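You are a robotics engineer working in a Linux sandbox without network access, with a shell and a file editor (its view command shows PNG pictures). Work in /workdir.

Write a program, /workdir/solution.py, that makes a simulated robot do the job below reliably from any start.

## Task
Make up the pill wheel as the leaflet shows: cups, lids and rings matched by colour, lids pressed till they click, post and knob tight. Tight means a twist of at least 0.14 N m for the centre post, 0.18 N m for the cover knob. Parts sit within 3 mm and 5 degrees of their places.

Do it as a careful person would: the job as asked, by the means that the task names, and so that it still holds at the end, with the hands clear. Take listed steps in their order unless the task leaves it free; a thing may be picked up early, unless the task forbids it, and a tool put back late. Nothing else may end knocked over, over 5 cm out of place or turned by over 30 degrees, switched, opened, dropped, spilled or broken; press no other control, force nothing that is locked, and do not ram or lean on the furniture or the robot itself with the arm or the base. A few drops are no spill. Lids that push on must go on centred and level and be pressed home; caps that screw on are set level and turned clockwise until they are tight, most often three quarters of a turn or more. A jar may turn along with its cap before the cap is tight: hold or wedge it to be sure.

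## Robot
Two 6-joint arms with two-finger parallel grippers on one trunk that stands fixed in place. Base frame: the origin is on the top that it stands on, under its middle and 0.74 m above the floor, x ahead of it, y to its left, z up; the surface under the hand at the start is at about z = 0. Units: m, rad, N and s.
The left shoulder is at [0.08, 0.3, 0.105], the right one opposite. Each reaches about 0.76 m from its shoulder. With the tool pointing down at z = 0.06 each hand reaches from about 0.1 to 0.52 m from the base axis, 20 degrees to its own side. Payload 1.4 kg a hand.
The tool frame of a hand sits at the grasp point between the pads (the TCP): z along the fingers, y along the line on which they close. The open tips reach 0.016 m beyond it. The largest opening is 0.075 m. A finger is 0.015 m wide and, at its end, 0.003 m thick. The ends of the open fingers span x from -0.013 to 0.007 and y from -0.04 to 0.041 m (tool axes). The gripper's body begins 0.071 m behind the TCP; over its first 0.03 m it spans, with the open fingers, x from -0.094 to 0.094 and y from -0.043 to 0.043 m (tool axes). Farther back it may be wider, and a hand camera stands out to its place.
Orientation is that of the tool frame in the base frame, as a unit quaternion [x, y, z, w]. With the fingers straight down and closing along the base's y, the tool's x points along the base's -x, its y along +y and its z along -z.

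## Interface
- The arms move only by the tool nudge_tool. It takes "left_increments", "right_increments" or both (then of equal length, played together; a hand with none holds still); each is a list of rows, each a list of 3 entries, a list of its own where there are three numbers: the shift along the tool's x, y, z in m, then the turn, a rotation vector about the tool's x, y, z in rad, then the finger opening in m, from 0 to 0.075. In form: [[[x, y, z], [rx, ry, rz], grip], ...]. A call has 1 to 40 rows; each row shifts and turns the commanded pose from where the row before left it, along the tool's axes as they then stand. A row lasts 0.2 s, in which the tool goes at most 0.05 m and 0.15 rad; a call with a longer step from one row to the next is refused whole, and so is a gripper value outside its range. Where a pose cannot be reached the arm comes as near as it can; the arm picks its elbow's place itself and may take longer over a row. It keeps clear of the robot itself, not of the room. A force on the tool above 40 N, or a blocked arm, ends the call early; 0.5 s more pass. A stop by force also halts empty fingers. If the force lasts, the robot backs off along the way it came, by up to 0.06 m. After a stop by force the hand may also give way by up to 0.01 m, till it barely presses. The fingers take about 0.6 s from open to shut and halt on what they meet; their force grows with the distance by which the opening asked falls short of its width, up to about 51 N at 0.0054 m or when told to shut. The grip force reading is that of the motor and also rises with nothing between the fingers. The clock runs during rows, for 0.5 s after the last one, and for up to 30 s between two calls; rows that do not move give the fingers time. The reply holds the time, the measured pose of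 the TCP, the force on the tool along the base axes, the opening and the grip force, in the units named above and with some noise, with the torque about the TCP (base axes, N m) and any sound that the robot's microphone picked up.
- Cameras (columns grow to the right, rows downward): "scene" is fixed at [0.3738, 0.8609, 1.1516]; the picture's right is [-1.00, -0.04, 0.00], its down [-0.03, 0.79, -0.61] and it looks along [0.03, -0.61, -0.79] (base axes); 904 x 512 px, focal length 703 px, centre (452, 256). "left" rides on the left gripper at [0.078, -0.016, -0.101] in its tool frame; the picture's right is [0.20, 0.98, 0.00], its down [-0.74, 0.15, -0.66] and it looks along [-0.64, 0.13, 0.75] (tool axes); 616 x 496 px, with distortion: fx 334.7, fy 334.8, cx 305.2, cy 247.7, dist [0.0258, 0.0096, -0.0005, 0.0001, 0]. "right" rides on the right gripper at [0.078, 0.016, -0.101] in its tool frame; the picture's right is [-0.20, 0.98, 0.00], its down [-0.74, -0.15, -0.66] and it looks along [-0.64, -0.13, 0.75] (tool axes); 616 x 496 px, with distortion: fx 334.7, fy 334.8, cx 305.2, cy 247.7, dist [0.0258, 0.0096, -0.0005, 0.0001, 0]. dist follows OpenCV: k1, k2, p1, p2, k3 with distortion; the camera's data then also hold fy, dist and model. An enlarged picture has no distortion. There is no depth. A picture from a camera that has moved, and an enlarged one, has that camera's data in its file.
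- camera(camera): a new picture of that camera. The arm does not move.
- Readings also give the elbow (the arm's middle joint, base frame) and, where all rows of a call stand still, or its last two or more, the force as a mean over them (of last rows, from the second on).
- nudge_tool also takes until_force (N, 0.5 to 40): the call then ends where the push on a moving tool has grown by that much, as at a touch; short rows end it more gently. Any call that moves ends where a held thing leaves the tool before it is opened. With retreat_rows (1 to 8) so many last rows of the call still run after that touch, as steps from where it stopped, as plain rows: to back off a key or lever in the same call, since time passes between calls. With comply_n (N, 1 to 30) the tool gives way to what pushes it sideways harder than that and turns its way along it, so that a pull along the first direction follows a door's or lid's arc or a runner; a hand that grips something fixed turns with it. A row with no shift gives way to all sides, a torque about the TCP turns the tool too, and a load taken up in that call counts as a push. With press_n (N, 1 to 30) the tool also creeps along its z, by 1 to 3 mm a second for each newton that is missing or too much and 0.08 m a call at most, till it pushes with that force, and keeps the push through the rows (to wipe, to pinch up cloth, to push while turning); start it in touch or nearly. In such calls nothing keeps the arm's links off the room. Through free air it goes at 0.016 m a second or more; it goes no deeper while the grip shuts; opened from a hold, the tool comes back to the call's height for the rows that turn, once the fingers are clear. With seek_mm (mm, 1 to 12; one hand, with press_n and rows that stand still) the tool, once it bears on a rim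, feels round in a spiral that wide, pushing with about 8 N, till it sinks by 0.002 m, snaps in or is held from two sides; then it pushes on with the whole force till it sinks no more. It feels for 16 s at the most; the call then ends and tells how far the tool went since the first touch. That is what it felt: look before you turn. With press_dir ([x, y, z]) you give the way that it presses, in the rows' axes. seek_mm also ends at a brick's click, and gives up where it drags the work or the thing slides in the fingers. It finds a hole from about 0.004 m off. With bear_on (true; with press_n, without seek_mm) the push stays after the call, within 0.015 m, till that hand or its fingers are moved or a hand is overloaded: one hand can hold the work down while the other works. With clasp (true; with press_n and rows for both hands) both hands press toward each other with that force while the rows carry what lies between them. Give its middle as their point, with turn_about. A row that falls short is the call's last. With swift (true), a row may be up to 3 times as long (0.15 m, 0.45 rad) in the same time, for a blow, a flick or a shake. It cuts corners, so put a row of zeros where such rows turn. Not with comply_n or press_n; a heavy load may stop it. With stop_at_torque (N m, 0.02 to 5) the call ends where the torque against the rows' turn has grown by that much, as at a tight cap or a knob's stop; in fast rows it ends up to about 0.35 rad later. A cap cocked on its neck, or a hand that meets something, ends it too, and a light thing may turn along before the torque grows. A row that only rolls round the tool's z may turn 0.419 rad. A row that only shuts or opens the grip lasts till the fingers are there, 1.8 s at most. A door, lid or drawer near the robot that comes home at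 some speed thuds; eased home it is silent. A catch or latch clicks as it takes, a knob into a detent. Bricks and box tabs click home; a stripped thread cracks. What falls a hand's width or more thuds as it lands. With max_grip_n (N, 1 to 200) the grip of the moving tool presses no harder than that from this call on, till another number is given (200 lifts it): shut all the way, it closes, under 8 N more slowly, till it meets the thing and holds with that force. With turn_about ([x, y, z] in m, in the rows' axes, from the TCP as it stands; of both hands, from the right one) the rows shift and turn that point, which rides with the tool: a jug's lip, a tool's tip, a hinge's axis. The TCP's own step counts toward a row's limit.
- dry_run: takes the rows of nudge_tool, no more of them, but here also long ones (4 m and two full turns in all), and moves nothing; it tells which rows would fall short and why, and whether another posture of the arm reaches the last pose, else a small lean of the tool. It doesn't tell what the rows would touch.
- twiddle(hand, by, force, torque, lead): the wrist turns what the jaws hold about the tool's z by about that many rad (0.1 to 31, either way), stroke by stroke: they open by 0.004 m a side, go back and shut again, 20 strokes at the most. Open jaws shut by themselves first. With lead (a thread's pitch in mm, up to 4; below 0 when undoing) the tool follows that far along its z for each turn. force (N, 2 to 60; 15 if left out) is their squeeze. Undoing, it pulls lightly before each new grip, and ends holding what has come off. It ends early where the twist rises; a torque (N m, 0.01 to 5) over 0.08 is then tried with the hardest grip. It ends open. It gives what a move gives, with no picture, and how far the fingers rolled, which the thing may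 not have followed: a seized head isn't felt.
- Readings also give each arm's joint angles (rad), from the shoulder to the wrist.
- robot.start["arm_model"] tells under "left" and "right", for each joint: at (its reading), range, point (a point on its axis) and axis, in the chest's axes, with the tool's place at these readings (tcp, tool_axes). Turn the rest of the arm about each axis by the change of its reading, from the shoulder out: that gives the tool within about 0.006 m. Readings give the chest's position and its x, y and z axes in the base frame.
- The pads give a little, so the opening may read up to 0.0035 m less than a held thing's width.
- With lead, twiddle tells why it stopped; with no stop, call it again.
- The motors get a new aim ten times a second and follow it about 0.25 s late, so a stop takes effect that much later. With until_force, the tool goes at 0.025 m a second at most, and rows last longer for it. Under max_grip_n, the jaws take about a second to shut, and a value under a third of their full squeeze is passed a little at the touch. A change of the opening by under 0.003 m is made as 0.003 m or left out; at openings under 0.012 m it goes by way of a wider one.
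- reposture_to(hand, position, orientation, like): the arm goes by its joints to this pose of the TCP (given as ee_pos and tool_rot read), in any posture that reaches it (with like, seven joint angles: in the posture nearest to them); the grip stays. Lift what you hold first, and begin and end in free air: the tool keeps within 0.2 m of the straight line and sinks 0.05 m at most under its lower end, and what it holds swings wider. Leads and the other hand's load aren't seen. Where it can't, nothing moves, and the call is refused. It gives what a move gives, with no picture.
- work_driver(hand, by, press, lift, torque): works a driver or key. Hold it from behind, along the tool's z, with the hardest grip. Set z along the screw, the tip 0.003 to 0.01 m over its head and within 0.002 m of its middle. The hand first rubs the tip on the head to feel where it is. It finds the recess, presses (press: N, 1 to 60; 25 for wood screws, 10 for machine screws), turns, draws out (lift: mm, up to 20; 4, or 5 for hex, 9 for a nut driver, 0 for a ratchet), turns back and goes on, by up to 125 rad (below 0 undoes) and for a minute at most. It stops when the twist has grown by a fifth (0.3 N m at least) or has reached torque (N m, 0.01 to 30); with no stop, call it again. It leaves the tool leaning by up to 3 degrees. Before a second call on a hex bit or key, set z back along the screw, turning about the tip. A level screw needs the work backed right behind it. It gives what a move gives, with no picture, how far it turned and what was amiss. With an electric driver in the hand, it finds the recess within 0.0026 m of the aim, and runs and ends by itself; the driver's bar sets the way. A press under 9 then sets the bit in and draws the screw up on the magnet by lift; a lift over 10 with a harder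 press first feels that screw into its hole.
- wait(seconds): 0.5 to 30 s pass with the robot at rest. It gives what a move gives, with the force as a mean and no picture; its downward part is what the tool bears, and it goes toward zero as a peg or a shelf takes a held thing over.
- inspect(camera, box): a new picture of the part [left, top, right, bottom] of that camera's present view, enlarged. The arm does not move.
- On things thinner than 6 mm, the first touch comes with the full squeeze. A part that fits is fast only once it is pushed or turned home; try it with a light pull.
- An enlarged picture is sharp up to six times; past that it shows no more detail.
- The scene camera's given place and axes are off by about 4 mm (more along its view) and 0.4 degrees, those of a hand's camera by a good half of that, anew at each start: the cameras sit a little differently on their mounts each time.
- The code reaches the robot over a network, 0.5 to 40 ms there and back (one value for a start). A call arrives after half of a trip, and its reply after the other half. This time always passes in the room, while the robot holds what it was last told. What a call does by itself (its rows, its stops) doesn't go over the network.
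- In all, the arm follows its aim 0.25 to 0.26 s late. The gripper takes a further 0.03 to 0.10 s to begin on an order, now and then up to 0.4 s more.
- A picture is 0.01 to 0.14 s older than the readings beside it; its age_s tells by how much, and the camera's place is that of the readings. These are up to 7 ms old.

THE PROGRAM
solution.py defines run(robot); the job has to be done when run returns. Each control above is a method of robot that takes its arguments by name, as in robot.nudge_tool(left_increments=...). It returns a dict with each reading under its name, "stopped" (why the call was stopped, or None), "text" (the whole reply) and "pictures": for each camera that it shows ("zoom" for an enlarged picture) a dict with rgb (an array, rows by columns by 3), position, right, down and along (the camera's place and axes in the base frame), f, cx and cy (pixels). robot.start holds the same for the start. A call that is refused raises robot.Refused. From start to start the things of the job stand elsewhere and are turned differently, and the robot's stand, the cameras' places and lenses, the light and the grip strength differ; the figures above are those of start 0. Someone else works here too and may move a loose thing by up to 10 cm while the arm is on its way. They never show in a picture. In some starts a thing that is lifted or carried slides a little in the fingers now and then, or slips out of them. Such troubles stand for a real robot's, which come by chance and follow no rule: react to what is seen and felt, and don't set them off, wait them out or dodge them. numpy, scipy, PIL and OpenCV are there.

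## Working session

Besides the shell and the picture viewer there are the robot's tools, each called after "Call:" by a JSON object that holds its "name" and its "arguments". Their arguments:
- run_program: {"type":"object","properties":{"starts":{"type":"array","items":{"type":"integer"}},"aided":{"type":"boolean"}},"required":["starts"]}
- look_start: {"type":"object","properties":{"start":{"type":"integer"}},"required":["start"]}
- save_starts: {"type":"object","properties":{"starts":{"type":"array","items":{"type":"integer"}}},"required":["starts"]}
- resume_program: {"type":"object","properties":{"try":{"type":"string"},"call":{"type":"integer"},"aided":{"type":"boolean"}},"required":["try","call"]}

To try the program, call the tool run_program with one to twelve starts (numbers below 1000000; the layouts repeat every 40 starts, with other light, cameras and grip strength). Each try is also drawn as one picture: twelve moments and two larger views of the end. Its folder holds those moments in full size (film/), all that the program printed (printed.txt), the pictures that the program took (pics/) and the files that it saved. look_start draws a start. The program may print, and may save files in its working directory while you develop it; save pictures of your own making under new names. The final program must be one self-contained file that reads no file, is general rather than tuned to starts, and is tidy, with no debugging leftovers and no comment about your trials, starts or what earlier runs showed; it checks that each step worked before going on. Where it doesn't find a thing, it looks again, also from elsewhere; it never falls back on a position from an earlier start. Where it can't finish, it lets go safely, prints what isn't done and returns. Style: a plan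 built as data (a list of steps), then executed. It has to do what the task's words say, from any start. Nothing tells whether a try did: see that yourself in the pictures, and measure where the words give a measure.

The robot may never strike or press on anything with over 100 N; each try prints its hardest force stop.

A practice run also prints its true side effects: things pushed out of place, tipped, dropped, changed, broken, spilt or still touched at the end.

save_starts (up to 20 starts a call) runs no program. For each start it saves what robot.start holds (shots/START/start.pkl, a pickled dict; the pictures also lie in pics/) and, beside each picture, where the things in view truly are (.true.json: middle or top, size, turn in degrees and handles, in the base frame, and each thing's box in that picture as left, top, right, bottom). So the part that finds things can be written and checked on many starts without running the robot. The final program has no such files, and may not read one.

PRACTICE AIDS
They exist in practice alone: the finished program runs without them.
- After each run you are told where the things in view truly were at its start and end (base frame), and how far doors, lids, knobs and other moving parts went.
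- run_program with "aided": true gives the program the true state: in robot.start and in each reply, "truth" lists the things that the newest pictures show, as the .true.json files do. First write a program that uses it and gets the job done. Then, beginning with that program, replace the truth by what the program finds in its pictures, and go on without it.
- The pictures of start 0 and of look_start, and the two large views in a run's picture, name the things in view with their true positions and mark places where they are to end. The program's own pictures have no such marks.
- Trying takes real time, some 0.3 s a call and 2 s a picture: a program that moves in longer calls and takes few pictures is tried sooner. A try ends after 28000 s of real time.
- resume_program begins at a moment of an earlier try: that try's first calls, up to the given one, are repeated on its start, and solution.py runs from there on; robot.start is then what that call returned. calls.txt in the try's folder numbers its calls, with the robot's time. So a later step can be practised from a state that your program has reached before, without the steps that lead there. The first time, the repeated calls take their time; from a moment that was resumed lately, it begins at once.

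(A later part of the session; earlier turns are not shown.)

```bash
cd /workdir; ls; wc -l src/*.py; cat src/a_head.py src/b_view.py
```

```text
__pycache__
dev
old
pics
runs
shots
solution.py
src
start0
view
  106 src/a_head.py
  213 src/b_view.py
  193 src/c_arm.py
  251 src/d_table.py
  180 src/e_survey.py
  178 src/f_sight.py
  213 src/g_hands.py
  153 src/h_fit.py
   98 src/i_plan.py
 1585 total
"""Makes up the pill wheel: post, cups, lids, cover and knob, in the leaflet's order.

The left hand assembles with its fingers upright. Things beyond that reach are
first fetched to a free spot, by the right hand or by the leaning left hand.
Every grasp and every fit is lined up and checked with the hand's own camera.
"""
import itertools
from dataclasses import dataclass
from functools import cached_property, lru_cache

import cv2
import numpy as np
from scipy.optimize import least_squares
from scipy.spatial import ConvexHull
from scipy.spatial.transform import Rotation

# The kit. Outlines are solids of revolution: (radius, height) of each rim, in metres.
COLOURS = ("red", "orange", "yellow", "green", "blue", "purple", "pink")  # clockwise
DECK = 0.014
RING_CIRCLE = 0.058
DISC = ((0.1, 0.0), (0.1, 0.0125), (0.0985, DECK))
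RING = ((0.021, DECK), (0.021, DECK + 0.009))
STUD_TOP = 0.025
POST_BODY, POST_TOP = 0.042, 0.068
COVER_RADIUS, COVER_ROOF = 0.085, 0.042
SEAT_HEIGHTS = {"post": DECK, "cup": DECK, "lid": DECK + 0.0215, "cover": DECK + 0.002, "knob": DECK + 0.059}
SHAPES = {
    "cup": ((0.015, 0.0), (0.01735, 0.002), (0.0174, 0.0215), (0.0156, 0.0265), (0.0152, 0.028)),
    "lid": ((0.0178, 0.0), (0.0176, 0.0103), (0.0167, 0.0113)),
    "knob": ((0.0143, 0.0), (0.0147, 0.014), (0.012, 0.018)),
    "post": ((0.0126, 0.0), (0.0124, POST_BODY)),
    "cover": ((0.0169, 0.04), (0.0169, 0.0558), (0.016, 0.057)),
}
HUES = {  # first hue, last hue, least and greatest saturation
    "red": (-6, 16, 0.52, 1.0), "orange": (16, 34, 0.62, 1.0), "yellow": (37, 62, 0.6, 1.0),
    "green": (85, 148, 0.25, 1.0), "teal": (150, 192, 0.25, 1.0), "blue": (198, 245, 0.25, 1.0),
    "purple": (250, 308, 0.22, 1.0), "pink": (312, 370, 0.13, 0.56),
}

UP = np.array([0.0, 0.0, 1.0])
FINGERS_DOWN = np.diag([-1.0, 1.0, -1.0])


class Trouble(Exception):
    """A step did not come out as it should."""


def turn(vector):
    return cv2.Rodrigues(np.asarray(vector, float))[0]


def turn_vector(matrix):
    return Rotation.from_matrix(matrix).as_rotvec()


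def heading(angle):
    return np.array([np.cos(angle), np.sin(angle), 0.0])


def bearing(vector):
    return np.arctan2(vector[1], vector[0])


def wrap(angle):
    return (angle + np.pi) % (2 * np.pi) - np.pi


def span(a, b):
    """Distance between two places, seen from above."""
    return float(np.hypot(a[0] - b[0], a[1] - b[1]))


@dataclass
class Pose:
    R: np.ndarray
    p: np.ndarray

    def __matmul__(self, other):
        if isinstance(other, Pose):
            return Pose(self.R @ other.R, self.R @ other.p + self.p)
        return np.asarray(other, float) @ self.R.T + self.p

    def inverse(self):
        return Pose(self.R.T, -self.R.T @ self.p)

    def shifted(self, by):
        return Pose(self.R, self.p + by)

    @property
    def tilt(self):
        return float(np.arccos(np.clip(self.R[2, 2], -1, 1)))


def standing(place, yaw=0.0):
    return Pose(turn(UP * yaw), np.array(place, float))


def facing(yaw, pitch=0.0):
    """Tool axes with a level closing line, the fingers leaning toward yaw by pitch."""
    return turn(UP * yaw) @ turn([0, -pitch, 0]) @ FINGERS_DOWN


def ring_place(colour):
    return RING_CIRCLE * heading(-2 * np.pi * COLOURS.index(colour) / len(COLOURS))


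# ---------------------------------------------------------------- pictures

class View:
    """A picture without distortion, and the pose of the camera that took it."""

    def __init__(self, picture):
        self.focal = np.array([picture["f"], picture.get("fy", picture["f"])], float)
        self.centre = np.array([picture["cx"], picture["cy"]], float)
        self.K = np.array([[self.focal[0], 0, self.centre[0]], [0, self.focal[1], self.centre[1]], [0, 0, 1]])
        rgb = np.ascontiguousarray(picture["rgb"])
        if "dist" in picture:
            rgb = cv2.undistort(rgb, self.K, np.array(picture["dist"], float))
        axes = np.array([picture["right"], picture["down"], picture["along"]], float).T
        self.pose = Pose(Rotation.from_matrix(axes).as_matrix(), np.array(picture["position"], float))
        self.size = np.array(rgb.shape[1::-1])
        self.rgb = rgb.astype(np.float32) / 255
        self.light = self.rgb ** 2.2
        self.tone = cv2.transform(np.log(self.rgb + 0.08), np.array([[1, -1, 0], [0, -1, 1], [0.13, 0.13, 0.13]]))
        smooth = cv2.GaussianBlur(self.rgb, (0, 0), 0.8)
        self.hue, self.sat, self.val = cv2.split(cv2.cvtColor(smooth, cv2.COLOR_RGB2HSV))
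        wood = (self.hue > 26) & (self.hue < 47) & (self.sat > 0.24) & (self.sat < 0.6) & (self.val > 0.35)
        enough = wood.mean() > 0.03
        self.wood_val = float(np.percentile(self.val[wood], 60)) if enough else float(np.median(self.val))
        self.wood_sat = float(np.median(self.sat[wood])) if enough else 0.38
        self.masks = {"wood": wood.astype(np.float32)}

    def project(self, points):
        local = (np.asarray(points, float) - self.pose.p) @ self.pose.R
        return local[..., :2] / np.maximum(local[..., 2:], 1e-3) * self.focal + self.centre

    def scale(self, point):
        """Pixels to a metre at that point."""
        return self.focal[0] / max((point - self.pose.p) @ self.pose.R[:, 2], 1e-3)

    def shows(self, point, margin=0.0):
        """Whether the point, with this many metres round it, is inside the picture."""
        pixel, rim = self.project(point), margin * self.scale(point)
        return bool((pixel > rim).all() and (pixel < self.size - rim).all())

    def mask(self, paint):
        """How well each pixel agrees with a paint, from 0 to 1."""
        if paint not in self.masks:
            value = self.val / self.wood_val
            if paint in HUES:
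                first, last, least, most = HUES[paint]
                found = ((self.hue - first) % 360 < last - first) & (self.sat > least) & (self.sat <= most) & (value > 0.14)
            elif paint.startswith("pale"):
                first, last = HUES[paint.split()[1]][:2]
                found = ((self.hue - first + 8) % 360 < last - first + 16) & (self.sat > 0.08)
            elif paint == "grey":
                found = np.clip((0.85 - self.sat / self.wood_sat) / 0.3, 0, 1) * (value > 0.3) * (value < 1.0)
            elif paint == "clear":
                found = np.clip((0.85 - self.sat / self.wood_sat) / 0.3, 0, 1) * (value > 0.45)
            elif paint == "paper":
                found = (self.sat < 0.55 * self.wood_sat) & (value > 0.6)
            elif paint == "white":
                whiteness = self.val * (1 - self.sat)
                found = np.clip((whiteness / np.median(whiteness) - 1.1) / 0.2, 0, 1)
            else:
                found = (value < 0.48) & (self.sat < 0.4)
            self.masks[paint] = found.astype(np.float32)
        return self.masks[paint]


class Camera:
    def __init__(self, robot, name):
        self.robot, self.name = robot, name
        first = View(robot.start["pictures"][name])
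        self.given, self.focal, self.centre, self.size = first.pose, first.focal, first.centre, first.size

    def view(self, pose, at=None, radius=0.04):
        """A new picture; enlarged round a point, if one is named, as seen from the camera's pose."""
        if at is None:
            return View(self.robot.camera(camera=self.name)["pictures"][self.name])
        local = pose.inverse() @ at
        depth = max(local[2], 0.03)
        half = self.size * np.clip(radius * self.focal[0] * np.linalg.norm(local) / depth ** 2 / self.size[1], 1 / 12, 0.5)
        middle = np.clip(local[:2] / depth * self.focal + self.centre, half, self.size - half)
        box = np.concatenate([middle - half, middle + half]).round().tolist()
        return View(self.robot.inspect(camera=self.name, box=box)["pictures"]["zoom"])

    def look(self, at=None, radius=0.04):
        return self.view(self.given, at, radius)


def sample(image, pixels):
    grid = np.asarray(pixels, np.float32)
    rows = grid.reshape(-1, grid.shape[-2], 2)
    return cv2.remap(image, rows, None, cv2.INTER_LINEAR).reshape(grid.shape[:-1] + image.shape[2:])


def rims(shape, place=(0.0, 0.0, 0.0), count=60):
    angles = np.linspace(0, 2 * np.pi, count, endpoint=False)
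    circle = np.stack([np.cos(angles), np.sin(angles), 0 * angles], 1)
    return np.concatenate([circle * radius + UP * height for radius, height in shape]) + place


def silhouette(view, pose, points):
    pixels = view.project(pose @ points).astype(np.float32)
    order = cv2.convexHull(pixels, returnPoints=False)[:, 0]
    return points[order], pixels[order]


def outline(view, pose, points, count=64):
    """Evenly spaced points on a convex solid's outline, their pixels and outward normals."""
    corners, pixels = silhouette(view, pose, points)
    sides = np.roll(pixels, -1, 0) - pixels
    lengths = np.linalg.norm(sides, axis=1) + 1e-9
    ends = np.cumsum(lengths)
    along = (np.arange(count) + 0.5) * ends[-1] / count
    side = np.searchsorted(ends, along)
    part = (1 - (ends[side] - along) / lengths[side])[:, None]
    spots = corners[side] * (1 - part) + np.roll(corners, -1, 0)[side] * part
    seen = view.project(pose @ spots)
    normals = sides[side][:, ::-1] * [1, -1] / lengths[side][:, None]
    normals *= np.sign(((seen - pixels.mean(0)) * normals).sum(1))[:, None]
    return spots, seen, normals


def paint_tone(view, paint, pixels):
    """The colour that a paint has within this outline, or None if it isn't there."""
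    left, top = np.clip(pixels.min(0), 0, view.size).astype(int)
    right, bottom = np.clip(pixels.max(0) + 1, 0, view.size).astype(int)
    inside = np.zeros((bottom - top, right - left), np.uint8)
    if inside.size:
        cv2.fillConvexPoly(inside, (pixels - [left, top]).astype(np.int32), 1)
    tones = view.tone[top:bottom, left:right][inside * view.mask(paint)[top:bottom, left:right] > 0.5]
    return np.median(tones, axis=0) if len(tones) > 10 else None


def edge_offsets(view, paint, pixels, normals, reach):
    """How far along each normal the paint ends; nan where it doesn't, or where a finger hides it."""
    tone = paint_tone(view, paint, pixels)
    if tone is None:
        return np.full(len(pixels), np.nan)
    steps = np.arange(-reach - 5, reach + 5.1, 0.5)
    line = pixels[:, None] + normals[:, None] * steps[:, None]
    unlike = np.square(sample(view.tone, line) - tone).sum(2)
    total = np.cumsum(1 - np.minimum(unlike / max(np.percentile(unlike[:, -4:].mean(1), 45), 0.01), 1), 1)
    fall = (2 * total[:, 7:-7] - total[:, :-14] - total[:, 14:]) / 7
    near = 1 - 0.4 * (steps[7:-7] / (reach + 2)) ** 2
    best = np.argmax(fall * near, 1)
    rough = steps[7:-7][best] + 0.25
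    change = np.square(np.diff(sample(view.light, line), axis=1)).sum(2) + 1e-12
    middles = steps[:-1] + 0.25
    for width in (2.0, 1.5):
        weight = change * np.exp(-0.5 * ((middles - rough[:, None]) / width) ** 2)
        rough = (weight * middles).sum(1) / weight.sum(1)
    beyond = pixels + normals * (rough[:, None] + 4)
    good = ((beyond > 6) & (beyond < view.size - 6)).all(1) & (fall[np.arange(len(best)), best] > 0.2)
    return np.where(good & (sample(view.mask("dark"), beyond) < 0.5), rough, np.nan)


def fit(view, solids, guess, slack, sway, hidden_by=()):
    """Pulls the outlines of painted solids onto the picture's edges.

    slack (m) and sway (rad) say how far off the guess may be; hidden_by lists pixel
    polygons where no edge is to be taken. Returns the pose and the share of the
    outline in view that lies on an edge.
    """
    middle = np.mean([points.mean(0) for _, points in solids], 0)
    pose, share = guess, 0.0
    widest = max(3.0, min(40.0, np.max(slack) * view.scale(guess @ middle)))
    looseness = np.concatenate([np.broadcast_to(slack, 3), np.broadcast_to(sway, 3)])
    for reach in (widest, 0.6 * widest + 1, 0.25 * widest + 2, 3.0, 2.5):
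        shapes = [(paint, silhouette(view, pose, points)[1]) for paint, points in solids]
        found, count = [], 0
        for index, (paint, points) in enumerate(solids):
            spots, pixels, normals = outline(view, pose, points)
            covers = [s for i, (p, s) in enumerate(shapes) if p == paint and i != index] + list(hidden_by)
            free = np.array([all(cv2.pointPolygonTest(c, tuple(map(float, u)), True) < -3 for c in covers) for u in pixels])
            offsets = edge_offsets(view, paint, pixels, normals, reach)
            good = free & np.isfinite(offsets)
            count += np.sum(free & ((pixels > 0) & (pixels < view.size)).all(1))
            found.append((spots[good], (pixels + normals * offsets[:, None])[good], normals[good]))
        spots, edges, normals = (np.concatenate(column) for column in zip(*found))
        if len(spots) < 12:
            return guess, 0.0
        for _ in range(4):
            world, pivot = pose @ spots, pose @ middle
            miss = ((view.project(world) - edges) * normals).sum(1)
            pull = np.stack([((view.project(world + 1e-5 * axis) - edges) * normals).sum(1) - miss for axis in np.eye(3)], 1) / 1e-5
            slopes = np.hstack([pull, np.cross(world - pivot, pull)])
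            weights = 1 / (1 + (miss / (0.3 * reach)) ** 2) / max(4.0, 0.1 * reach ** 2)
            moved = np.concatenate([pivot - guess @ middle, turn_vector(pose.R @ guess.R.T)])
            normal = slopes.T @ (slopes * weights[:, None]) + np.diag(looseness ** -2.0)
            step = -np.linalg.solve(normal, slopes.T @ (weights * miss) + moved * looseness ** -2.0)
            R = turn(step[3:]) @ pose.R
            pose = Pose(R, pivot + step[:3] - R @ middle)
        share = float(np.sum(np.abs(miss) < 1.0 + 0.00025 * view.scale(pivot))) / max(count, 16 * len(solids), 48)
    return pose, share


def match(view, paint, points, guess, slack):
    """Slides a solid's silhouette over the picture; returns the pose where it agrees best, and how well."""
    middle = guess @ points.mean(0)
    at = view.project(middle)
    shape = silhouette(view, guess, points)[1] - at
    shrink = min(1.0, 14 / np.abs(shape).max())
    body = np.zeros((45, 45), np.uint8)
    cv2.fillConvexPoly(body, np.round(shape * shrink + 22).astype(np.int32), 1)
    band = cv2.dilate(body, np.ones((9, 9), np.uint8)) - body
    kernel = (body / body.sum() - 0.7 * band / band.sum()).astype(np.float32)
    small = cv2.resize(view.mask(paint), None, fx=shrink, fy=shrink, interpolation=cv2.INTER_AREA)
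    score = cv2.filter2D(small, -1, kernel, borderType=cv2.BORDER_CONSTANT)
    pixels = (np.stack(np.indices(score.shape)[::-1], -1) + 0.5) / shrink - 0.5
    score[np.linalg.norm(pixels - at, axis=2) > slack * view.scale(middle) + 1 / shrink] = -1
    best = np.unravel_index(np.argmax(score), score.shape)
    shift = view.pose.R[:, :2] @ (pixels[best] - at) / view.scale(middle)
    ray = (middle + shift - view.pose.p) / np.linalg.norm(middle + shift - view.pose.p)
    return guess.shifted(shift + ray * np.clip(shift[2] / max(-ray[2], 0.1), -slack, slack)), float(score[best])
```

```bash
cd /workdir; cat src/c_arm.py
```

```text
# ---------------------------------------------------------------- arms

UPPER_ARM, FOREARM, WRIST_LINK = 0.264, 0.2522, 0.074
SHOULDER_OUT, SHOULDER_UP, ELBOW_BEND = 0.02, 0.105, 0.2404
CRANK = np.array([0.044, 0.0, 0.1664])  # from the grasp point to the wrist
STOP_WEIGHTS = np.array([1, 1, 0.4, 1, 1, 1])  # a nearly straight elbow has little reach left to give
WIDE_OPEN = 0.075
STILL = [0.0, 0.0, 0.0]
# What an arm's readings may be off by: joint zeros, place and slant of its foot, droop of the wrist, camera mount.
ERROR_SPREAD = np.array([0.02] * 3 + [0.05] * 3 + [0.015] * 3 + [0.008] * 2 + [0.02] * 2 + [0.004] * 3)


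def linkage(root, joints):
    """Shoulder, elbow, forearm's end and wrist, and the pose of the tool."""
    swing, lift, elbow, nod, lean, roll = joints
    out = heading(swing)
    pitch = np.pi - ELBOW_BEND - lift - elbow - nod
    links = [root + SHOULDER_OUT * out + SHOULDER_UP * UP]
    for length, slope in ((UPPER_ARM, lift), (FOREARM, lift + elbow), (WRIST_LINK, np.pi - pitch)):
        links.append(links[-1] + length * (np.sin(slope) * out + np.cos(slope) * UP))
    axes = wrist_axes(swing, pitch, lean, roll)
    return np.array(links), Pose(axes @ FINGERS_DOWN, links[-1] - axes @ CRANK)


def wrist_axes(swing, pitch, lean, roll):
    return turn(UP * swing) @ turn([0, -pitch, 0]) @ turn([lean, 0, 0]) @ turn(UP * roll)


def to_polar(root, pose):
    """Swing and radius of the wrist, height of the grasp point, and the hand's pitch, lean and roll."""
    axes = pose.R @ FINGERS_DOWN
    wrist = pose.p + axes @ CRANK - root
    local = turn(-UP * bearing(wrist)) @ axes
    return np.array([bearing(wrist), np.hypot(wrist[0], wrist[1]), pose.p[2], np.arctan2(-local[0, 2], local[2, 2]),
                     -np.arcsin(np.clip(local[1, 2], -1, 1)), np.arctan2(local[1, 0], local[1, 1])])


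def from_polar(root, polar):
    swing, radius, height, pitch, lean, roll = polar
    axes = wrist_axes(swing, pitch, lean, roll)
    place = root + radius * heading(swing) - axes @ CRANK
    return Pose(axes @ FINGERS_DOWN, np.array([place[0], place[1], height]))


def joints_for(root, pose):
    swing, radius, height, pitch, lean, roll = to_polar(root, pose)
    out = radius - WRIST_LINK * np.sin(pitch) - SHOULDER_OUT
    up = height + (pose.R @ FINGERS_DOWN @ CRANK)[2] + WRIST_LINK * np.cos(pitch) - SHOULDER_UP
    stretch = (out ** 2 + up ** 2 - UPPER_ARM ** 2 - FOREARM ** 2) / (2 * UPPER_ARM * FOREARM)
    elbow = np.arccos(np.clip(stretch, -1, 1))
    lift = np.arctan2(out, up) - np.arctan2(FOREARM * np.sin(elbow), UPPER_ARM + FOREARM * np.cos(elbow))
    return np.array([swing, lift, elbow, np.pi - ELBOW_BEND - pitch - lift - elbow, lean, roll])


def joint_errors(joints, errors):
    pitch = np.pi - ELBOW_BEND - joints[1:4].sum()
    return errors[:6] + [0, 0, 0, errors[11] * np.sin(pitch), errors[12] * np.sin(joints[4]), 0]


class Arm:
    """One arm. Its poses are true ones; what the motors read is corrected by the calibration."""

    def __init__(self, robot, side):
        self.robot, self.side = robot, side
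        self.sign = 1 if side == "left" else -1
        self.root = np.array([0.06, 0.3 * self.sign, 0.0])
        back, inward = 2.58, 3.02
        self.lowest = np.array([-inward if self.sign > 0 else -back, -1.53, 0.1, -1.53, -1.53, -2.05])
        self.highest = np.array([back if self.sign > 0 else inward, 2.05, 2.8, 1.53, 1.53, 2.05])
        self.errors = np.zeros(len(ERROR_SPREAD))
        self.calibrated = False
        self.gap = WIDE_OPEN
        self.load = self.hold = None  # the thing in the hand, and its pose in the tool's axes
        self.hold_as_seen = None
        self.clicked = False
        self.note(robot.start)
        self.camera = Camera(robot, side)
        self.mount = self.reading.inverse() @ self.camera.given
        self.mount_shift = np.zeros(3)

    def note(self, reply):
        self.reply = reply
        self.reading = Pose(Rotation.from_quat(reply[self.side + "_tool_rot"]).as_matrix(),
                            np.array(reply[self.side + "_ee_pos"], float))
        self.opening = reply[self.side + "_opening"]

    def foot(self, errors):
        slant = turn([errors[9], errors[10], 0])
        return Pose(slant, self.root - slant @ self.root + errors[6:9])

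    def true_pose(self, reading, errors):
        joints = joints_for(self.root, reading)
        return self.foot(errors) @ linkage(self.root, joints + joint_errors(joints, errors))[1]

    def lens(self, errors):
        """The camera's pose in the tool's axes."""
        return Pose(turn(errors[13:16]) @ self.mount.R, self.mount.p + self.mount_shift)

    @property
    def pose(self):
        return self.true_pose(self.reading, self.errors)

    def joints(self, pose):
        """What the joints have to read for the tool to be there."""
        true = joints_for(self.root, self.foot(self.errors).inverse() @ pose)
        return true - joint_errors(true - joint_errors(true, self.errors), self.errors)

    def reserve(self, pose):
        """How far the nearest joint stays from its stop, in rad; negative beyond reach."""
        read = self.joints(pose)
        both = np.array([read, read + joint_errors(read, self.errors)])
        return float(min(((both - self.lowest) * STOP_WEIGHTS).min(), (self.highest - both).min()))

    def aim(self, pose):
        """The reading that brings the tool there, or as near as the joints allow."""
        return linkage(self.root, np.clip(self.joints(pose), self.lowest + 0.01, self.highest - 0.01))[1]

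    def nearest(self, pose, reserve=0.07):
        """The pose, leaned out and drawn in just enough to be within reach."""
        out = heading(bearing(pose.p - self.root))
        for lean in np.arange(0.0, 0.7, 0.025):
            eased = Pose(turn(np.cross(out, UP) * lean) @ pose.R, pose.p - 0.05 * lean * out)
            if self.reserve(eased) > reserve:
                return eased
        return self.true_pose(self.aim(pose), self.errors)

    def rows(self, path):
        rows, last = [], self.reading
        for pose in path:
            aim = self.aim(pose)
            for between in line(last, aim, 0.045, 0.14):
                step = last.inverse() @ between
                rows.append([step.p.tolist(), turn_vector(step.R).tolist(), self.gap])
                last = between
        return rows

    def play(self, rows, **options):
        """Runs the rows; tells whether they ended in the way that the options ask for."""
        for first in range(0, len(rows), 40):
            self.note(self.robot.nudge_tool(**{self.side + "_increments": rows[first:first + 40]}, **options))
            self.clicked |= any(sound in self.reply["text"] for sound in ("snap", "click"))
            if self.reply["stopped"]:
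                if "seek_mm" in options or "stop_at_torque" in options and "torque" in self.reply["stopped"]:
                    return True
                raise Trouble(f"the {self.side} arm {self.reply['stopped']}")
            if "out of reach" in self.reply["text"]:
                break
        return False

    def pause(self, count=1):
        return [[STILL, STILL, self.gap]] * count

    def follow(self, path, **options):
        return self.play(self.rows(path) + self.pause(), **options)

    def move(self, goal, pace=0.02, **options):
        return self.follow(line(self.pose, goal, pace, 0.12), **options)

    def settle(self, goal, within=0.001, tries=4):
        """Nudges the trailing joints on until the tool is at the goal; tells whether it got there."""
        for attempt in range(tries + 1):
            miss = self.pose.inverse() @ goal
            if np.linalg.norm(miss.p * [1, 1, 0.6]) < within and np.linalg.norm(turn_vector(miss.R)) < 20 * within:
                return True
            if attempt < tries:
                self.move(goal)
        return False

    def press(self, force, depth=0.012, **options):
        """Creeps straight down, by about that depth at most, until it pushes with that force."""
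        return self.play(self.pause(3 + int(depth / 0.0024)), press_n=force, press_dir=(self.pose.R.T @ -UP).tolist(), **options)

    def jaws(self, gap, **options):
        self.gap = float(np.clip(gap, 0, WIDE_OPEN))
        self.play(self.pause(3), **options)

    def grips(self, thing):
        return -0.006 < self.opening - thing.width < 0.002

    def look(self, at=None, radius=0.04):
        view = self.camera.view(self.pose @ self.lens(self.errors), at, radius)
        self.reading = view.pose @ self.mount.inverse()
        view.pose = self.pose @ self.lens(self.errors)
        return view


def line(start, end, pace, twist):
    """Poses in even steps after start, up to end."""
    shift, swivel = end.p - start.p, turn_vector(end.R @ start.R.T)
    count = int(max(np.linalg.norm(shift) / pace, np.linalg.norm(swivel) / twist)) + 1
    return [Pose(turn(swivel * k / count) @ start.R, start.p + shift * k / count) for k in range(1, count + 1)]
```

```bash
cd /workdir; cat src/d_table.py src/e_survey.py
```

```text
# ---------------------------------------------------------------- the table and the room on it

BULK = {  # radius, bottom and top of the cylinders that enclose each kind of thing
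    "cup": ((0.0175, 0.0, 0.028),), "lid": ((0.018, 0.0, 0.011),), "knob": ((0.015, 0.0, 0.018),),
    "post": ((0.013, 0.0, POST_BODY), (0.003, POST_BODY, POST_TOP)),
    "cover": ((COVER_RADIUS, 0.0, COVER_ROOF), (0.017, COVER_ROOF, 0.057)),
}
PAGE_WIDTH, PAGE_HEIGHT, PAGE_LEAN = 0.42, 0.297, 0.49
WALL_BEHIND_PAGE = 0.22
FIXTURES = np.array([[0, 0, 0.05, 0.04], [0, 0, 0.04, 0.1]]  # x, y, radius, top: the mast's foot and the arms' feet
                    + [[0.06, y, 0.045, 0.15] for y in (-0.3, 0.3)]
                    + [[0.06 + x, y + side, 0.024, 0.012] for y in (-0.3, 0.3) for x in (-0.016, 0.016)
                       for side in (-0.08, -0.05, 0.05, 0.08)])
MAST = np.array([[-0.35 * rise, 0, 0.08 + rise, 0.025] for rise in np.arange(0.02, 0.45, 0.025)])


@dataclass(eq=False)
class Thing:
    """A loose part. Its pose has the origin in the middle of its underside, and z along its axis."""
    kind: str
    paint: str
    pose: Pose = None
    fitted: bool = False
    tried: tuple = ()  # arms and tool axes with which taking it has failed

    def __str__(self):
        return f"{self.paint} {self.kind}" if self.kind in ("cup", "lid") else self.kind

    @cached_property
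    def points(self):
        return rims(SHAPES[self.kind])

    @property
    def middle(self):
        return self.pose @ self.points.mean(0)

    @property
    def upright(self):
        return self.pose.tilt < 0.4

    @property
    def radius(self):
        return BULK[self.kind][0][0]

    @property
    def width(self):
        """Where the fingers take it."""
        return 2 * max(radius for radius, _ in SHAPES[self.kind])

    def pillars(self, pose):
        if pose.tilt < 0.4:
            return [[*pose.p[:2], radius, pose.p[2] + top] for radius, _, top in BULK[self.kind]]
        discs = [(pose @ (UP * height), radius) for radius, bottom, top in BULK[self.kind]
                 for height in np.linspace(bottom, top, 4)]
        return [[*middle[:2], radius, middle[2] + radius] for middle, radius in discs]

    @cached_property
    def shell(self):
        """Points that stand for the thing while it is carried."""
        circles = [(radius, height) for radius, bottom, top in BULK[self.kind] for height in (bottom, top)]
        circles += [(radius, 0.0) for radius in np.arange(0.01, self.radius - 0.01, 0.02)]
        return rims(circles, count=32 if self.kind == "cover" else 8)


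@lru_cache(maxsize=64)
def hand_balls(gap, sign):
    """Spheres that fill the fingers, the gripper and its camera: x, y, z in the tool's axes, and radius."""
    balls = []
    for z in (0.0145, 0.008, 0.0, -0.01, -0.022, -0.036, -0.052):
        radius = np.interp(z, (-0.06, -0.04, -0.02, 0.0, 0.016), (0.013, 0.011, 0.0065, 0.003, 0.0015))
        first, last = 0.007 - radius, z - 0.021 + 1.4 * radius
        for x in np.linspace(first, last, int((first - last) / max(1.3 * radius, 0.005)) + 2):
            balls += [[x, side * (gap / 2 + radius), z, radius] for side in (-1, 1)]
    balls += [[x, y, -0.085, 0.02] for x in (-0.076, -0.044, -0.012) for y in (-0.025, 0.0, 0.025)]
    balls += [[-0.044, 0, z, 0.033] for z in (-0.11, -0.14)]
    balls += [[0.03, -0.006 * sign, -0.12, 0.01], [0.055, -0.011 * sign, -0.115, 0.01], [0.084, -0.017 * sign, -0.109, 0.0185]]
    return np.array(balls)


def arm_balls(arm, pose, gap):
    """Spheres for the hand, for wrist and forearm, and for the upper arm."""
    hand = hand_balls(round(gap, 3), arm.sign)
    joints = joints_for(arm.root, pose)
    shoulder, elbow, cuff, wrist = linkage(arm.root, joints)[0]
    ahead = np.cross(wrist - cuff, np.cross(heading(joints[0]), UP)) / -WRIST_LINK
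    fore = [wrist, wrist + 0.055 * ahead] + [cuff + (elbow - cuff) * part for part in np.linspace(0, 1, 6)]
    upper = [shoulder + (elbow - shoulder) * part for part in np.linspace(0, 1, 7)]
    return (np.column_stack([pose @ hand[:, :3], hand[:, 3]]),
            np.column_stack([fore, np.full(len(fore), 0.038)]), np.column_stack([upper, np.full(len(upper), 0.033)]))


def gap_to_pillars(balls, pillars):
    if not len(pillars):
        return 1.0
    aside = np.linalg.norm(balls[:, None, :2] - pillars[:, :2], axis=2) - pillars[:, 2]
    above = balls[:, None, 2] - pillars[:, 3]
    distance = np.hypot(np.maximum(aside, 0), np.maximum(above, 0)) + np.minimum(np.maximum(aside, above), 0)
    return float((distance - balls[:, 3:]).min())


def gap_to_balls(balls, others):
    return float((np.linalg.norm(balls[:, None, :3] - others[:, :3], axis=2) - balls[:, 3:] - others[:, 3]).min())


class Table:
    """What is known to stand on the table."""

    def __init__(self, robot):
        self.robot = robot
        self.left, self.right = self.arms = Arm(robot, "left"), Arm(robot, "right")
        self.scene = Camera(robot, "scene")
        self.wheel = None  # its x points to the red ring
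        self.leaflet = None  # origin in the middle of the page's lower edge, x out of the page
        self.last_seen = np.array([0.35, 0.15, 0.0])  # where a search begins
        self.ground = FIXTURES[:, :2].tolist()  # places known to lie on the table
        self.post, self.cover, self.knob = Thing("post", "grey"), Thing("cover", "white"), Thing("knob", "teal")
        self.cups = {colour: Thing("cup", colour) for colour in COLOURS}
        self.lids = {colour: Thing("lid", colour) for colour in COLOURS}
        self.things = [self.post, *self.cups.values(), *self.lids.values(), self.cover, self.knob]

    def seat(self, thing):
        """Where the thing belongs, in the wheel's axes."""
        centre = ring_place(thing.paint) if thing.kind in ("cup", "lid") else np.zeros(3)
        return centre + UP * SEAT_HEIGHTS[thing.kind]

    def move_wheel(self, pose):
        for thing in self.things:
            if thing.fitted:
                thing.pose = standing(pose @ self.seat(thing))
        self.wheel = pose

    def lose(self, thing):
        self.last_seen, thing.pose, thing.tried = thing.pose.p, None, ()

    def lose_wheel(self):
        self.last_seen, self.wheel = self.wheel.p, None

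    def standing_things(self):
        held = [arm.load for arm in self.arms]
        return [thing for thing in self.things if thing.pose is not None and thing not in held]

    def missing(self):
        return [thing for thing in self.things if thing.pose is None]

    def other(self, arm):
        return self.right if arm is self.left else self.left

    @property
    def fixtures(self):
        """The robot's own feet, where the calibration has found them to stand."""
        return FIXTURES + np.append(self.left.errors[6:8], (0, 0))

    def pillars(self, without=None):
        pillars = [pillar for thing in self.standing_things() if thing is not without for pillar in thing.pillars(thing.pose)]
        if self.wheel is not None:
            x, y, z = self.wheel.p
            pillars += [[x, y, 0.1, z + DECK], [x, y, 0.004, z + STUD_TOP]]
            pillars += [[*(self.wheel @ ring_place(colour))[:2], RING[1][0], z + RING[1][1]] for colour in COLOURS]
        return np.array(pillars + self.fixtures.tolist())

    def gap_to_leaflet(self, balls):
        if self.leaflet is None:
            return 1.0
        x, y, z = (self.leaflet.inverse() @ balls[:, :3]).T
        beyond = np.array([x * np.cos(PAGE_LEAN) + z * np.sin(PAGE_LEAN), np.abs(y) - PAGE_WIDTH / 2,
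                           z - PAGE_HEIGHT * np.cos(PAGE_LEAN)])
        page = np.linalg.norm(np.maximum(beyond, 0), axis=0) + np.minimum(beyond.max(0), 0)
        return float((np.minimum(page, x + WALL_BEHIND_PAGE) - balls[:, 3]).min())


def berth(table, arm):
    """Where the arm waits, out to its own side."""
    poses = [from_polar(arm.root, [swing * arm.sign, 0.21, 0.15, 0, 0, 0]) for swing in (1.5, 1.9)]
    return max(poses, key=lambda pose: min(table.gap_to_leaflet(arm_balls(arm, pose, WIDE_OPEN)[0]), 0.05))


class Room:
    """Tells how much room one arm has at a pose, among the things as they stand now.

    The other arm counts as waiting at its berth, with a wide margin, unless the room is for a move right now.
    """

    def __init__(self, table, arm, target=None, target_pose=None, right_now=False, floor=0.0):
        self.table, self.arm, self.floor, other = table, arm, floor, table.other(arm)
        self.pillars = table.pillars(without=target)
        self.aimed_at = np.array(target.pillars(target_pose) if target_pose is not None else [])
        self.balls = np.vstack([MAST, *arm_balls(other, other.pose if right_now else berth(table, other), other.gap)])
        self.balls[:, 3] += 0.0 if right_now else 0.025

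    def at(self, pose, gap, carried=None):
        hand, fore, upper = arm_balls(self.arm, pose, gap)
        if carried is not None:
            hand = np.vstack([hand, np.column_stack([pose @ carried, np.zeros(len(carried))])])
        moving = np.vstack([hand, fore])
        # The table and the thing aimed at are well known, so the hand may come nearer to them.
        known = min((moving[:, 2] - moving[:, 3]).min() - self.floor, gap_to_pillars(moving, self.aimed_at))
        return min(3 * known + 0.006, gap_to_pillars(moving, self.pillars), gap_to_balls(np.vstack([moving, upper]), self.balls),
                   gap_to_balls(np.vstack([hand, fore[:2]]), upper) - 0.025, self.table.gap_to_leaflet(moving))


def route(table, arm, goal):
    """A path to the goal: up as far as needed, round the arm's foot, drawn in if need be, and down."""
    room = Room(table, arm, right_now=True)
    carried = None if arm.load is None else arm.hold @ arm.load.shell
    wanted = 0.025 if arm.calibrated else 0.04
    ends = [(pose.p, room.at(pose, arm.gap, carried) - 0.003) for pose in (arm.pose, goal)]
    start, end = (to_polar(arm.root, pose) for pose in (arm.pose, goal))
    hanging = 0.016 if carried is None else max(pose.p[2] - (pose @ carried)[:, 2].min() for pose in (arm.pose, goal))
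    lowest = hanging + (POST_TOP + 0.02 if table.missing() else 0.05)
    options = []
    for tucked, height in itertools.product((1.0, 0.32, 0.24, 0.18), np.arange(lowest, 0.22, 0.02)):
        corners = [start.copy() for _ in range(3)] + [end.copy() for _ in range(3)]
        for index in (1, 2, 3, 4):
            corners[index][2] = max(corners[index][2], height)
        for index in (2, 3):
            corners[index][1] = min(corners[index][1], tucked)
        path = []
        for a, b in zip(corners, corners[1:]):
            count = int(np.ceil(np.linalg.norm((b - a) / [0.03 / max(a[1], b[1], 0.25), 0.03, 0.025, 0.11, 0.11, 0.135])))
            path += [arm.nearest(from_polar(arm.root, a + (b - a) * k / count)) for k in range(1, count + 1)]
        spare = min((room.at(pose, arm.gap, carried) - min(wanted, *(had + 0.25 * span(pose.p, place) for place, had in ends))
                     for pose in path), default=0.0)
        if spare >= 0:
            return path
        options.append((spare, path))
    spare, path = max(options, key=lambda option: option[0])
    if spare < 0.008 - wanted:
        raise Trouble(f"the {arm.side} arm has no free way")
    return path


def travel(table, arm, goal):
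    """Takes the hand to the goal, or as near as it reaches, with the other arm out of the way."""
    park(table, table.other(arm))
    go(table, arm, goal)


def go(table, arm, goal):
    goal = arm.nearest(goal)
    for _ in range(4):
        arm.follow(route(table, arm, goal))
        if np.linalg.norm(arm.pose.p - goal.p) < 0.025 and np.linalg.norm(turn_vector(arm.pose.R @ goal.R.T)) < 0.15:
            return
    raise Trouble(f"the {arm.side} arm falls short")


def park(table, arm):
    if span(arm.pose.p, berth(table, arm).p) > 0.06:
        go(table, arm, berth(table, arm))


# ---------------------------------------------------------------- finding things

CELL = 0.004
GRID = np.stack(np.meshgrid(np.arange(-0.2, 0.92, CELL), np.arange(-0.56, 0.8, CELL), [0.0], indexing="ij"), -1)[:, :, 0]
RANGE_ERROR = {"cup": 0.014, "lid": 0.008, "knob": 0.03, "post": 0.035, "cover": 0.015}  # of a distance told by size


def page_points(across, upward):
    return np.array([[-rise * np.sin(PAGE_LEAN), side, rise * np.cos(PAGE_LEAN)] for side in across for rise in upward])


def in_plain_sight(table, view, leaflet=True):
    """A mask of the picture without the arms and the leaflet."""
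    free = np.ones(view.rgb.shape[:2], np.float32)
    for arm in table.arms:
        foot = [[*arm.root[:2], height, 0.04] for height in (0.02, 0.06)]
        for *middle, radius in np.vstack([foot, *arm_balls(arm, arm.pose, arm.gap)]):
            if radius > 0.015 and radius * view.scale(middle) < 0.2 * view.focal[0]:
                cv2.circle(free, view.project(middle).clip(-5000, 5000).astype(int).tolist(), int(1.2 * radius * view.scale(middle)), 0, -1)
    if leaflet and table.leaflet is not None:
        page = table.leaflet @ page_points(np.linspace(-0.51, 0.51, 9) * PAGE_WIDTH, np.linspace(0, PAGE_HEIGHT, 7))
        ahead = [point for point in page if view.scale(point) < view.focal[0] / 0.04]
        if len(ahead) > 2:
            cv2.fillConvexPoly(free, cv2.convexHull(view.project(ahead).astype(np.int32)), 0)
    return free


def from_above(view, image, height):
    """The picture, laid out on the table's grid at that height."""
    return sample(image, view.project(GRID + UP * height))


def disc(radius):
    cells = np.arange(-int(radius / CELL), int(radius / CELL) + 1) * CELL
    return (np.hypot(*np.meshgrid(cells, cells)) <= radius).astype(np.float32)


def mean_round(image, radius):
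    return cv2.filter2D(image, -1, disc(radius) / disc(radius).sum(), borderType=cv2.BORDER_CONSTANT)


def find_leaflet(table, view):
    """Fits the leaning page to the paper white in the picture."""
    free = in_plain_sight(table, view, leaflet=False)
    paper = cv2.GaussianBlur(view.mask("paper") * free, (0, 0), 1.5)
    across, upward = np.linspace(-0.5, 0.5, 15) * (PAGE_WIDTH - 0.016), np.linspace(0.008, PAGE_HEIGHT - 0.008, 9)
    page = page_points(across, upward)
    border = np.vstack([page_points(across, (-0.012, PAGE_HEIGHT + 0.012)), page_points(np.array([-0.5, 0.5]) * (PAGE_WIDTH + 0.024), upward)])

    def share(points, poses):
        cos, sin = np.cos(poses[:, 2:]), np.sin(poses[:, 2:])
        x, y, z = points.T
        pixels = view.project(np.stack([poses[:, :1] + cos * x - sin * y, poses[:, 1:2] + sin * x + cos * y, z + 0 * cos], -1))
        return sample(paper, pixels).sum(1) / (sample(free, pixels).sum(1) + 0.15 * len(points))

    poses = np.array(list(itertools.product(np.arange(0.15, 0.9, 0.04), np.arange(-0.5, 0.55, 0.05), np.pi + np.arange(-1.4, 1.5, 0.2))))
    around = np.array(list(itertools.product((-1, 0, 1), repeat=3))) * [0.02, 0.025, 0.1]
    poses = poses[np.argsort(share(border, poses) - 2 * share(page, poses))[:60]]
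    for shrink in (1.0, 1.0, 0.5, 0.5, 0.25, 0.25, 0.12, 0.12):
        trials = (poses[:, None] + shrink * around).reshape(-1, 3)
        scores = (share(page, trials) - share(border, trials)).reshape(len(poses), -1)
        poses += shrink * around[scores.argmax(1)]
    x, y, yaw = poses[scores.max(1).argmax()]
    if scores.max() > 0.3:
        table.leaflet = standing([x, y, 0.0], yaw)


def find_wheel(table, eye, view):
    """Looks for the seven colours in their circle; tells whether they were found."""
    free = in_plain_sight(table, view)
    paints = [paint for paint, _ in wheel_solids(table)[:len(COLOURS)]]
    maps = [np.minimum(mean_round(from_above(view, view.mask(paint) * free, RING[1][1]), 0.026), 0.12) for paint in paints]
    deck = mean_round(from_above(view, view.mask("paper") * free, DECK), DISC[0][0])
    options = []
    for yaw in np.radians(np.arange(0, 360, 6)):
        offsets = [np.round(turn(UP * yaw) @ ring_place(colour) / CELL).astype(int)[:2] for colour in COLOURS]
        votes = 0.6 * deck + sum(np.roll(found, -offset, (0, 1)) for found, offset in zip(maps, offsets))
        options.append((votes.max(), yaw, np.argmax(votes)))
    votes, yaw, cell = max(options)
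    if votes < 0.4:
        return False
    guess = standing(GRID.reshape(-1, 3)[cell], yaw)
    close = eye.look(guess.p, 0.13)
    for slack in (0.014, 0.005):
        guess, share = fit(close, wheel_solids(table), guess, np.array([slack, slack, 0.0005]), np.array([1e-4, 1e-4, 0.15]))
    if share > 0.3:
        table.move_wheel(guess)
    return share > 0.3


def candidates(table, view, free, thing):
    """Places where the picture has a patch of the thing's colour and size that nothing else accounts for."""
    radius = 0.02 if thing.kind == "post" else thing.radius
    found = from_above(view, view.mask("clear" if thing.kind == "cover" else thing.paint) * free, BULK[thing.kind][0][2] / 2)
    score = mean_round(found, radius) - 0.8 * mean_round(found, 2.2 * radius)
    taken = [(other.middle, 0.02) for other in table.standing_things() if other is not thing and other.paint == thing.paint]
    taken += [(other.middle, COVER_RADIUS) for other in table.standing_things() if other is table.cover is not thing]
    taken += [(table.wheel.p, 0.105)] if table.wheel is not None else []
    for place, reach in taken + [(fixture, fixture[2] + 0.01) for fixture in table.fixtures]:
        score[np.linalg.norm(GRID[..., :2] - place[:2], axis=2) < reach] = 0
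    places = []
    while score.max() > 0.3 and len(places) < 4:
        places.append(GRID.reshape(-1, 3)[np.argmax(score)])
        score[np.linalg.norm(GRID - places[-1], axis=2) < 2 * radius] = 0
    return places


def lying(thing, middle, yaw):
    """The pose of the thing on its side, with its axis toward yaw."""
    axes = turn(UP * yaw) @ turn([0, np.pi / 2, 0])
    return Pose(axes, np.array([middle[0], middle[1], thing.width / 2]) - axes @ thing.points.mean(0))


def pinpoint(view, thing, guess, slack):
    """The pose of a thing that rests near the guess, and the share of its outline that is seen there."""
    pose, score = match(view, thing.paint, thing.points, guess, slack)
    sway = 1e-4 if guess.tilt < 0.4 else np.array([1e-4, 1e-4, 0.2])
    pose, share = fit(view, [(thing.paint, thing.points)], pose, 0.005, sway)
    middle = thing.points.mean(0)
    distance = np.linalg.norm(pose @ middle - view.pose.p)
    ray, back = (pose @ middle - view.pose.p) / distance, guess @ middle - pose @ middle
    # The distance is told by the thing's size, by the height at which it rests, and by the guess.
    shifts = (0.0, back[2] / min(ray[2], -0.05), back @ ray)
    spreads = np.array([RANGE_ERROR[thing.kind] * distance, 0.002 / ray[2], slack / 2])
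    return pose.shifted(ray * np.average(shifts, weights=spreads ** -2)), share * (score > 0.3)


def stud_shown(view, pose):
    """How much a thin rod stands out where the post's stud would be."""
    rod = view.project(pose @ np.outer(np.linspace(POST_BODY + 0.008, POST_TOP - 0.002, 12), UP))
    across = (rod[-1] - rod[0])[::-1] * [1, -1] / (np.linalg.norm(rod[-1] - rod[0]) + 1e-6) * view.scale(pose.p)
    profile = sample(view.tone, rod[:, None] + np.outer(np.linspace(-0.006, 0.006, 13), across)).mean(0)
    return np.linalg.norm(profile[4:9, None] - profile[[0, -1]], axis=2).min(1).max()


def looks_hollow(view, pose, top):
    inner = view.project(pose @ rims(((0.004, top), (0.007, top), (0.01, top))))
    rim = view.project(pose @ rims(((0.0142, top),)))
    return np.median(sample(view.val, inner)) < 0.85 * np.median(sample(view.val, rim))


def readings(view, thing, place):
    """The ways in which the patch at this place could be the thing: how well each fits, and the pose."""
    pose, share = pinpoint(view, thing, standing(place), 0.03 if thing.kind == "cover" else 0.018)
    if thing.kind in ("cup", "lid"):
        hollow = looks_hollow(view, pose, SHAPES[thing.kind][-1][1])
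        return [(share - 0.25 * (hollow != (thing.kind == "cup")), pose)]
    if thing.kind != "post":
        return [(share, pose)]
    found = [(share, pose)]
    for yaw in np.radians(np.arange(0, 180, 22.5)):
        pose, share = pinpoint(view, thing, lying(thing, place, yaw), 0.018)
        found += [(share, pose), (share, lying(thing, pose @ thing.points.mean(0), bearing(-pose.R[:, 2])))]
    return sorted(((share - 0.3 + 2 * min(stud_shown(view, pose), 0.15), pose) for share, pose in found), key=lambda pair: -pair[0])


def survey(table, eye):
    """Takes a picture and finds in it what is missing, or no longer where it was."""
    view = eye.look()
    if table.wheel is None:
        find_wheel(table, eye, view)
    free = in_plain_sight(table, view)
    loose = [thing for thing in table.things if not thing.fitted and all(arm.load is not thing for arm in table.arms)]
    for thing in loose:
        places = candidates(table, view, free, thing)
        if thing.pose is not None:
            if any(span(place, thing.middle) < thing.radius + 0.004 for place in places) and thing is not table.cover:
                continue
            places = [place for place in places if 0.02 < span(place, thing.middle) < 0.14]
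        for place in places:
            close = eye.look(place + thing.points.mean(0), 0.06 if thing is table.cover else 0.05)
            alike = [other for other in table.things if other.paint == thing.paint]
            (score, pose), seen = max(((readings(close, other, place)[0], other) for other in alike), key=lambda pair: pair[0][0])
            if score > 0.55 and seen in loose:
                seen.pose = pose
                table.ground.append(pose.p[:2].tolist())
                if seen is thing:
                    break
```

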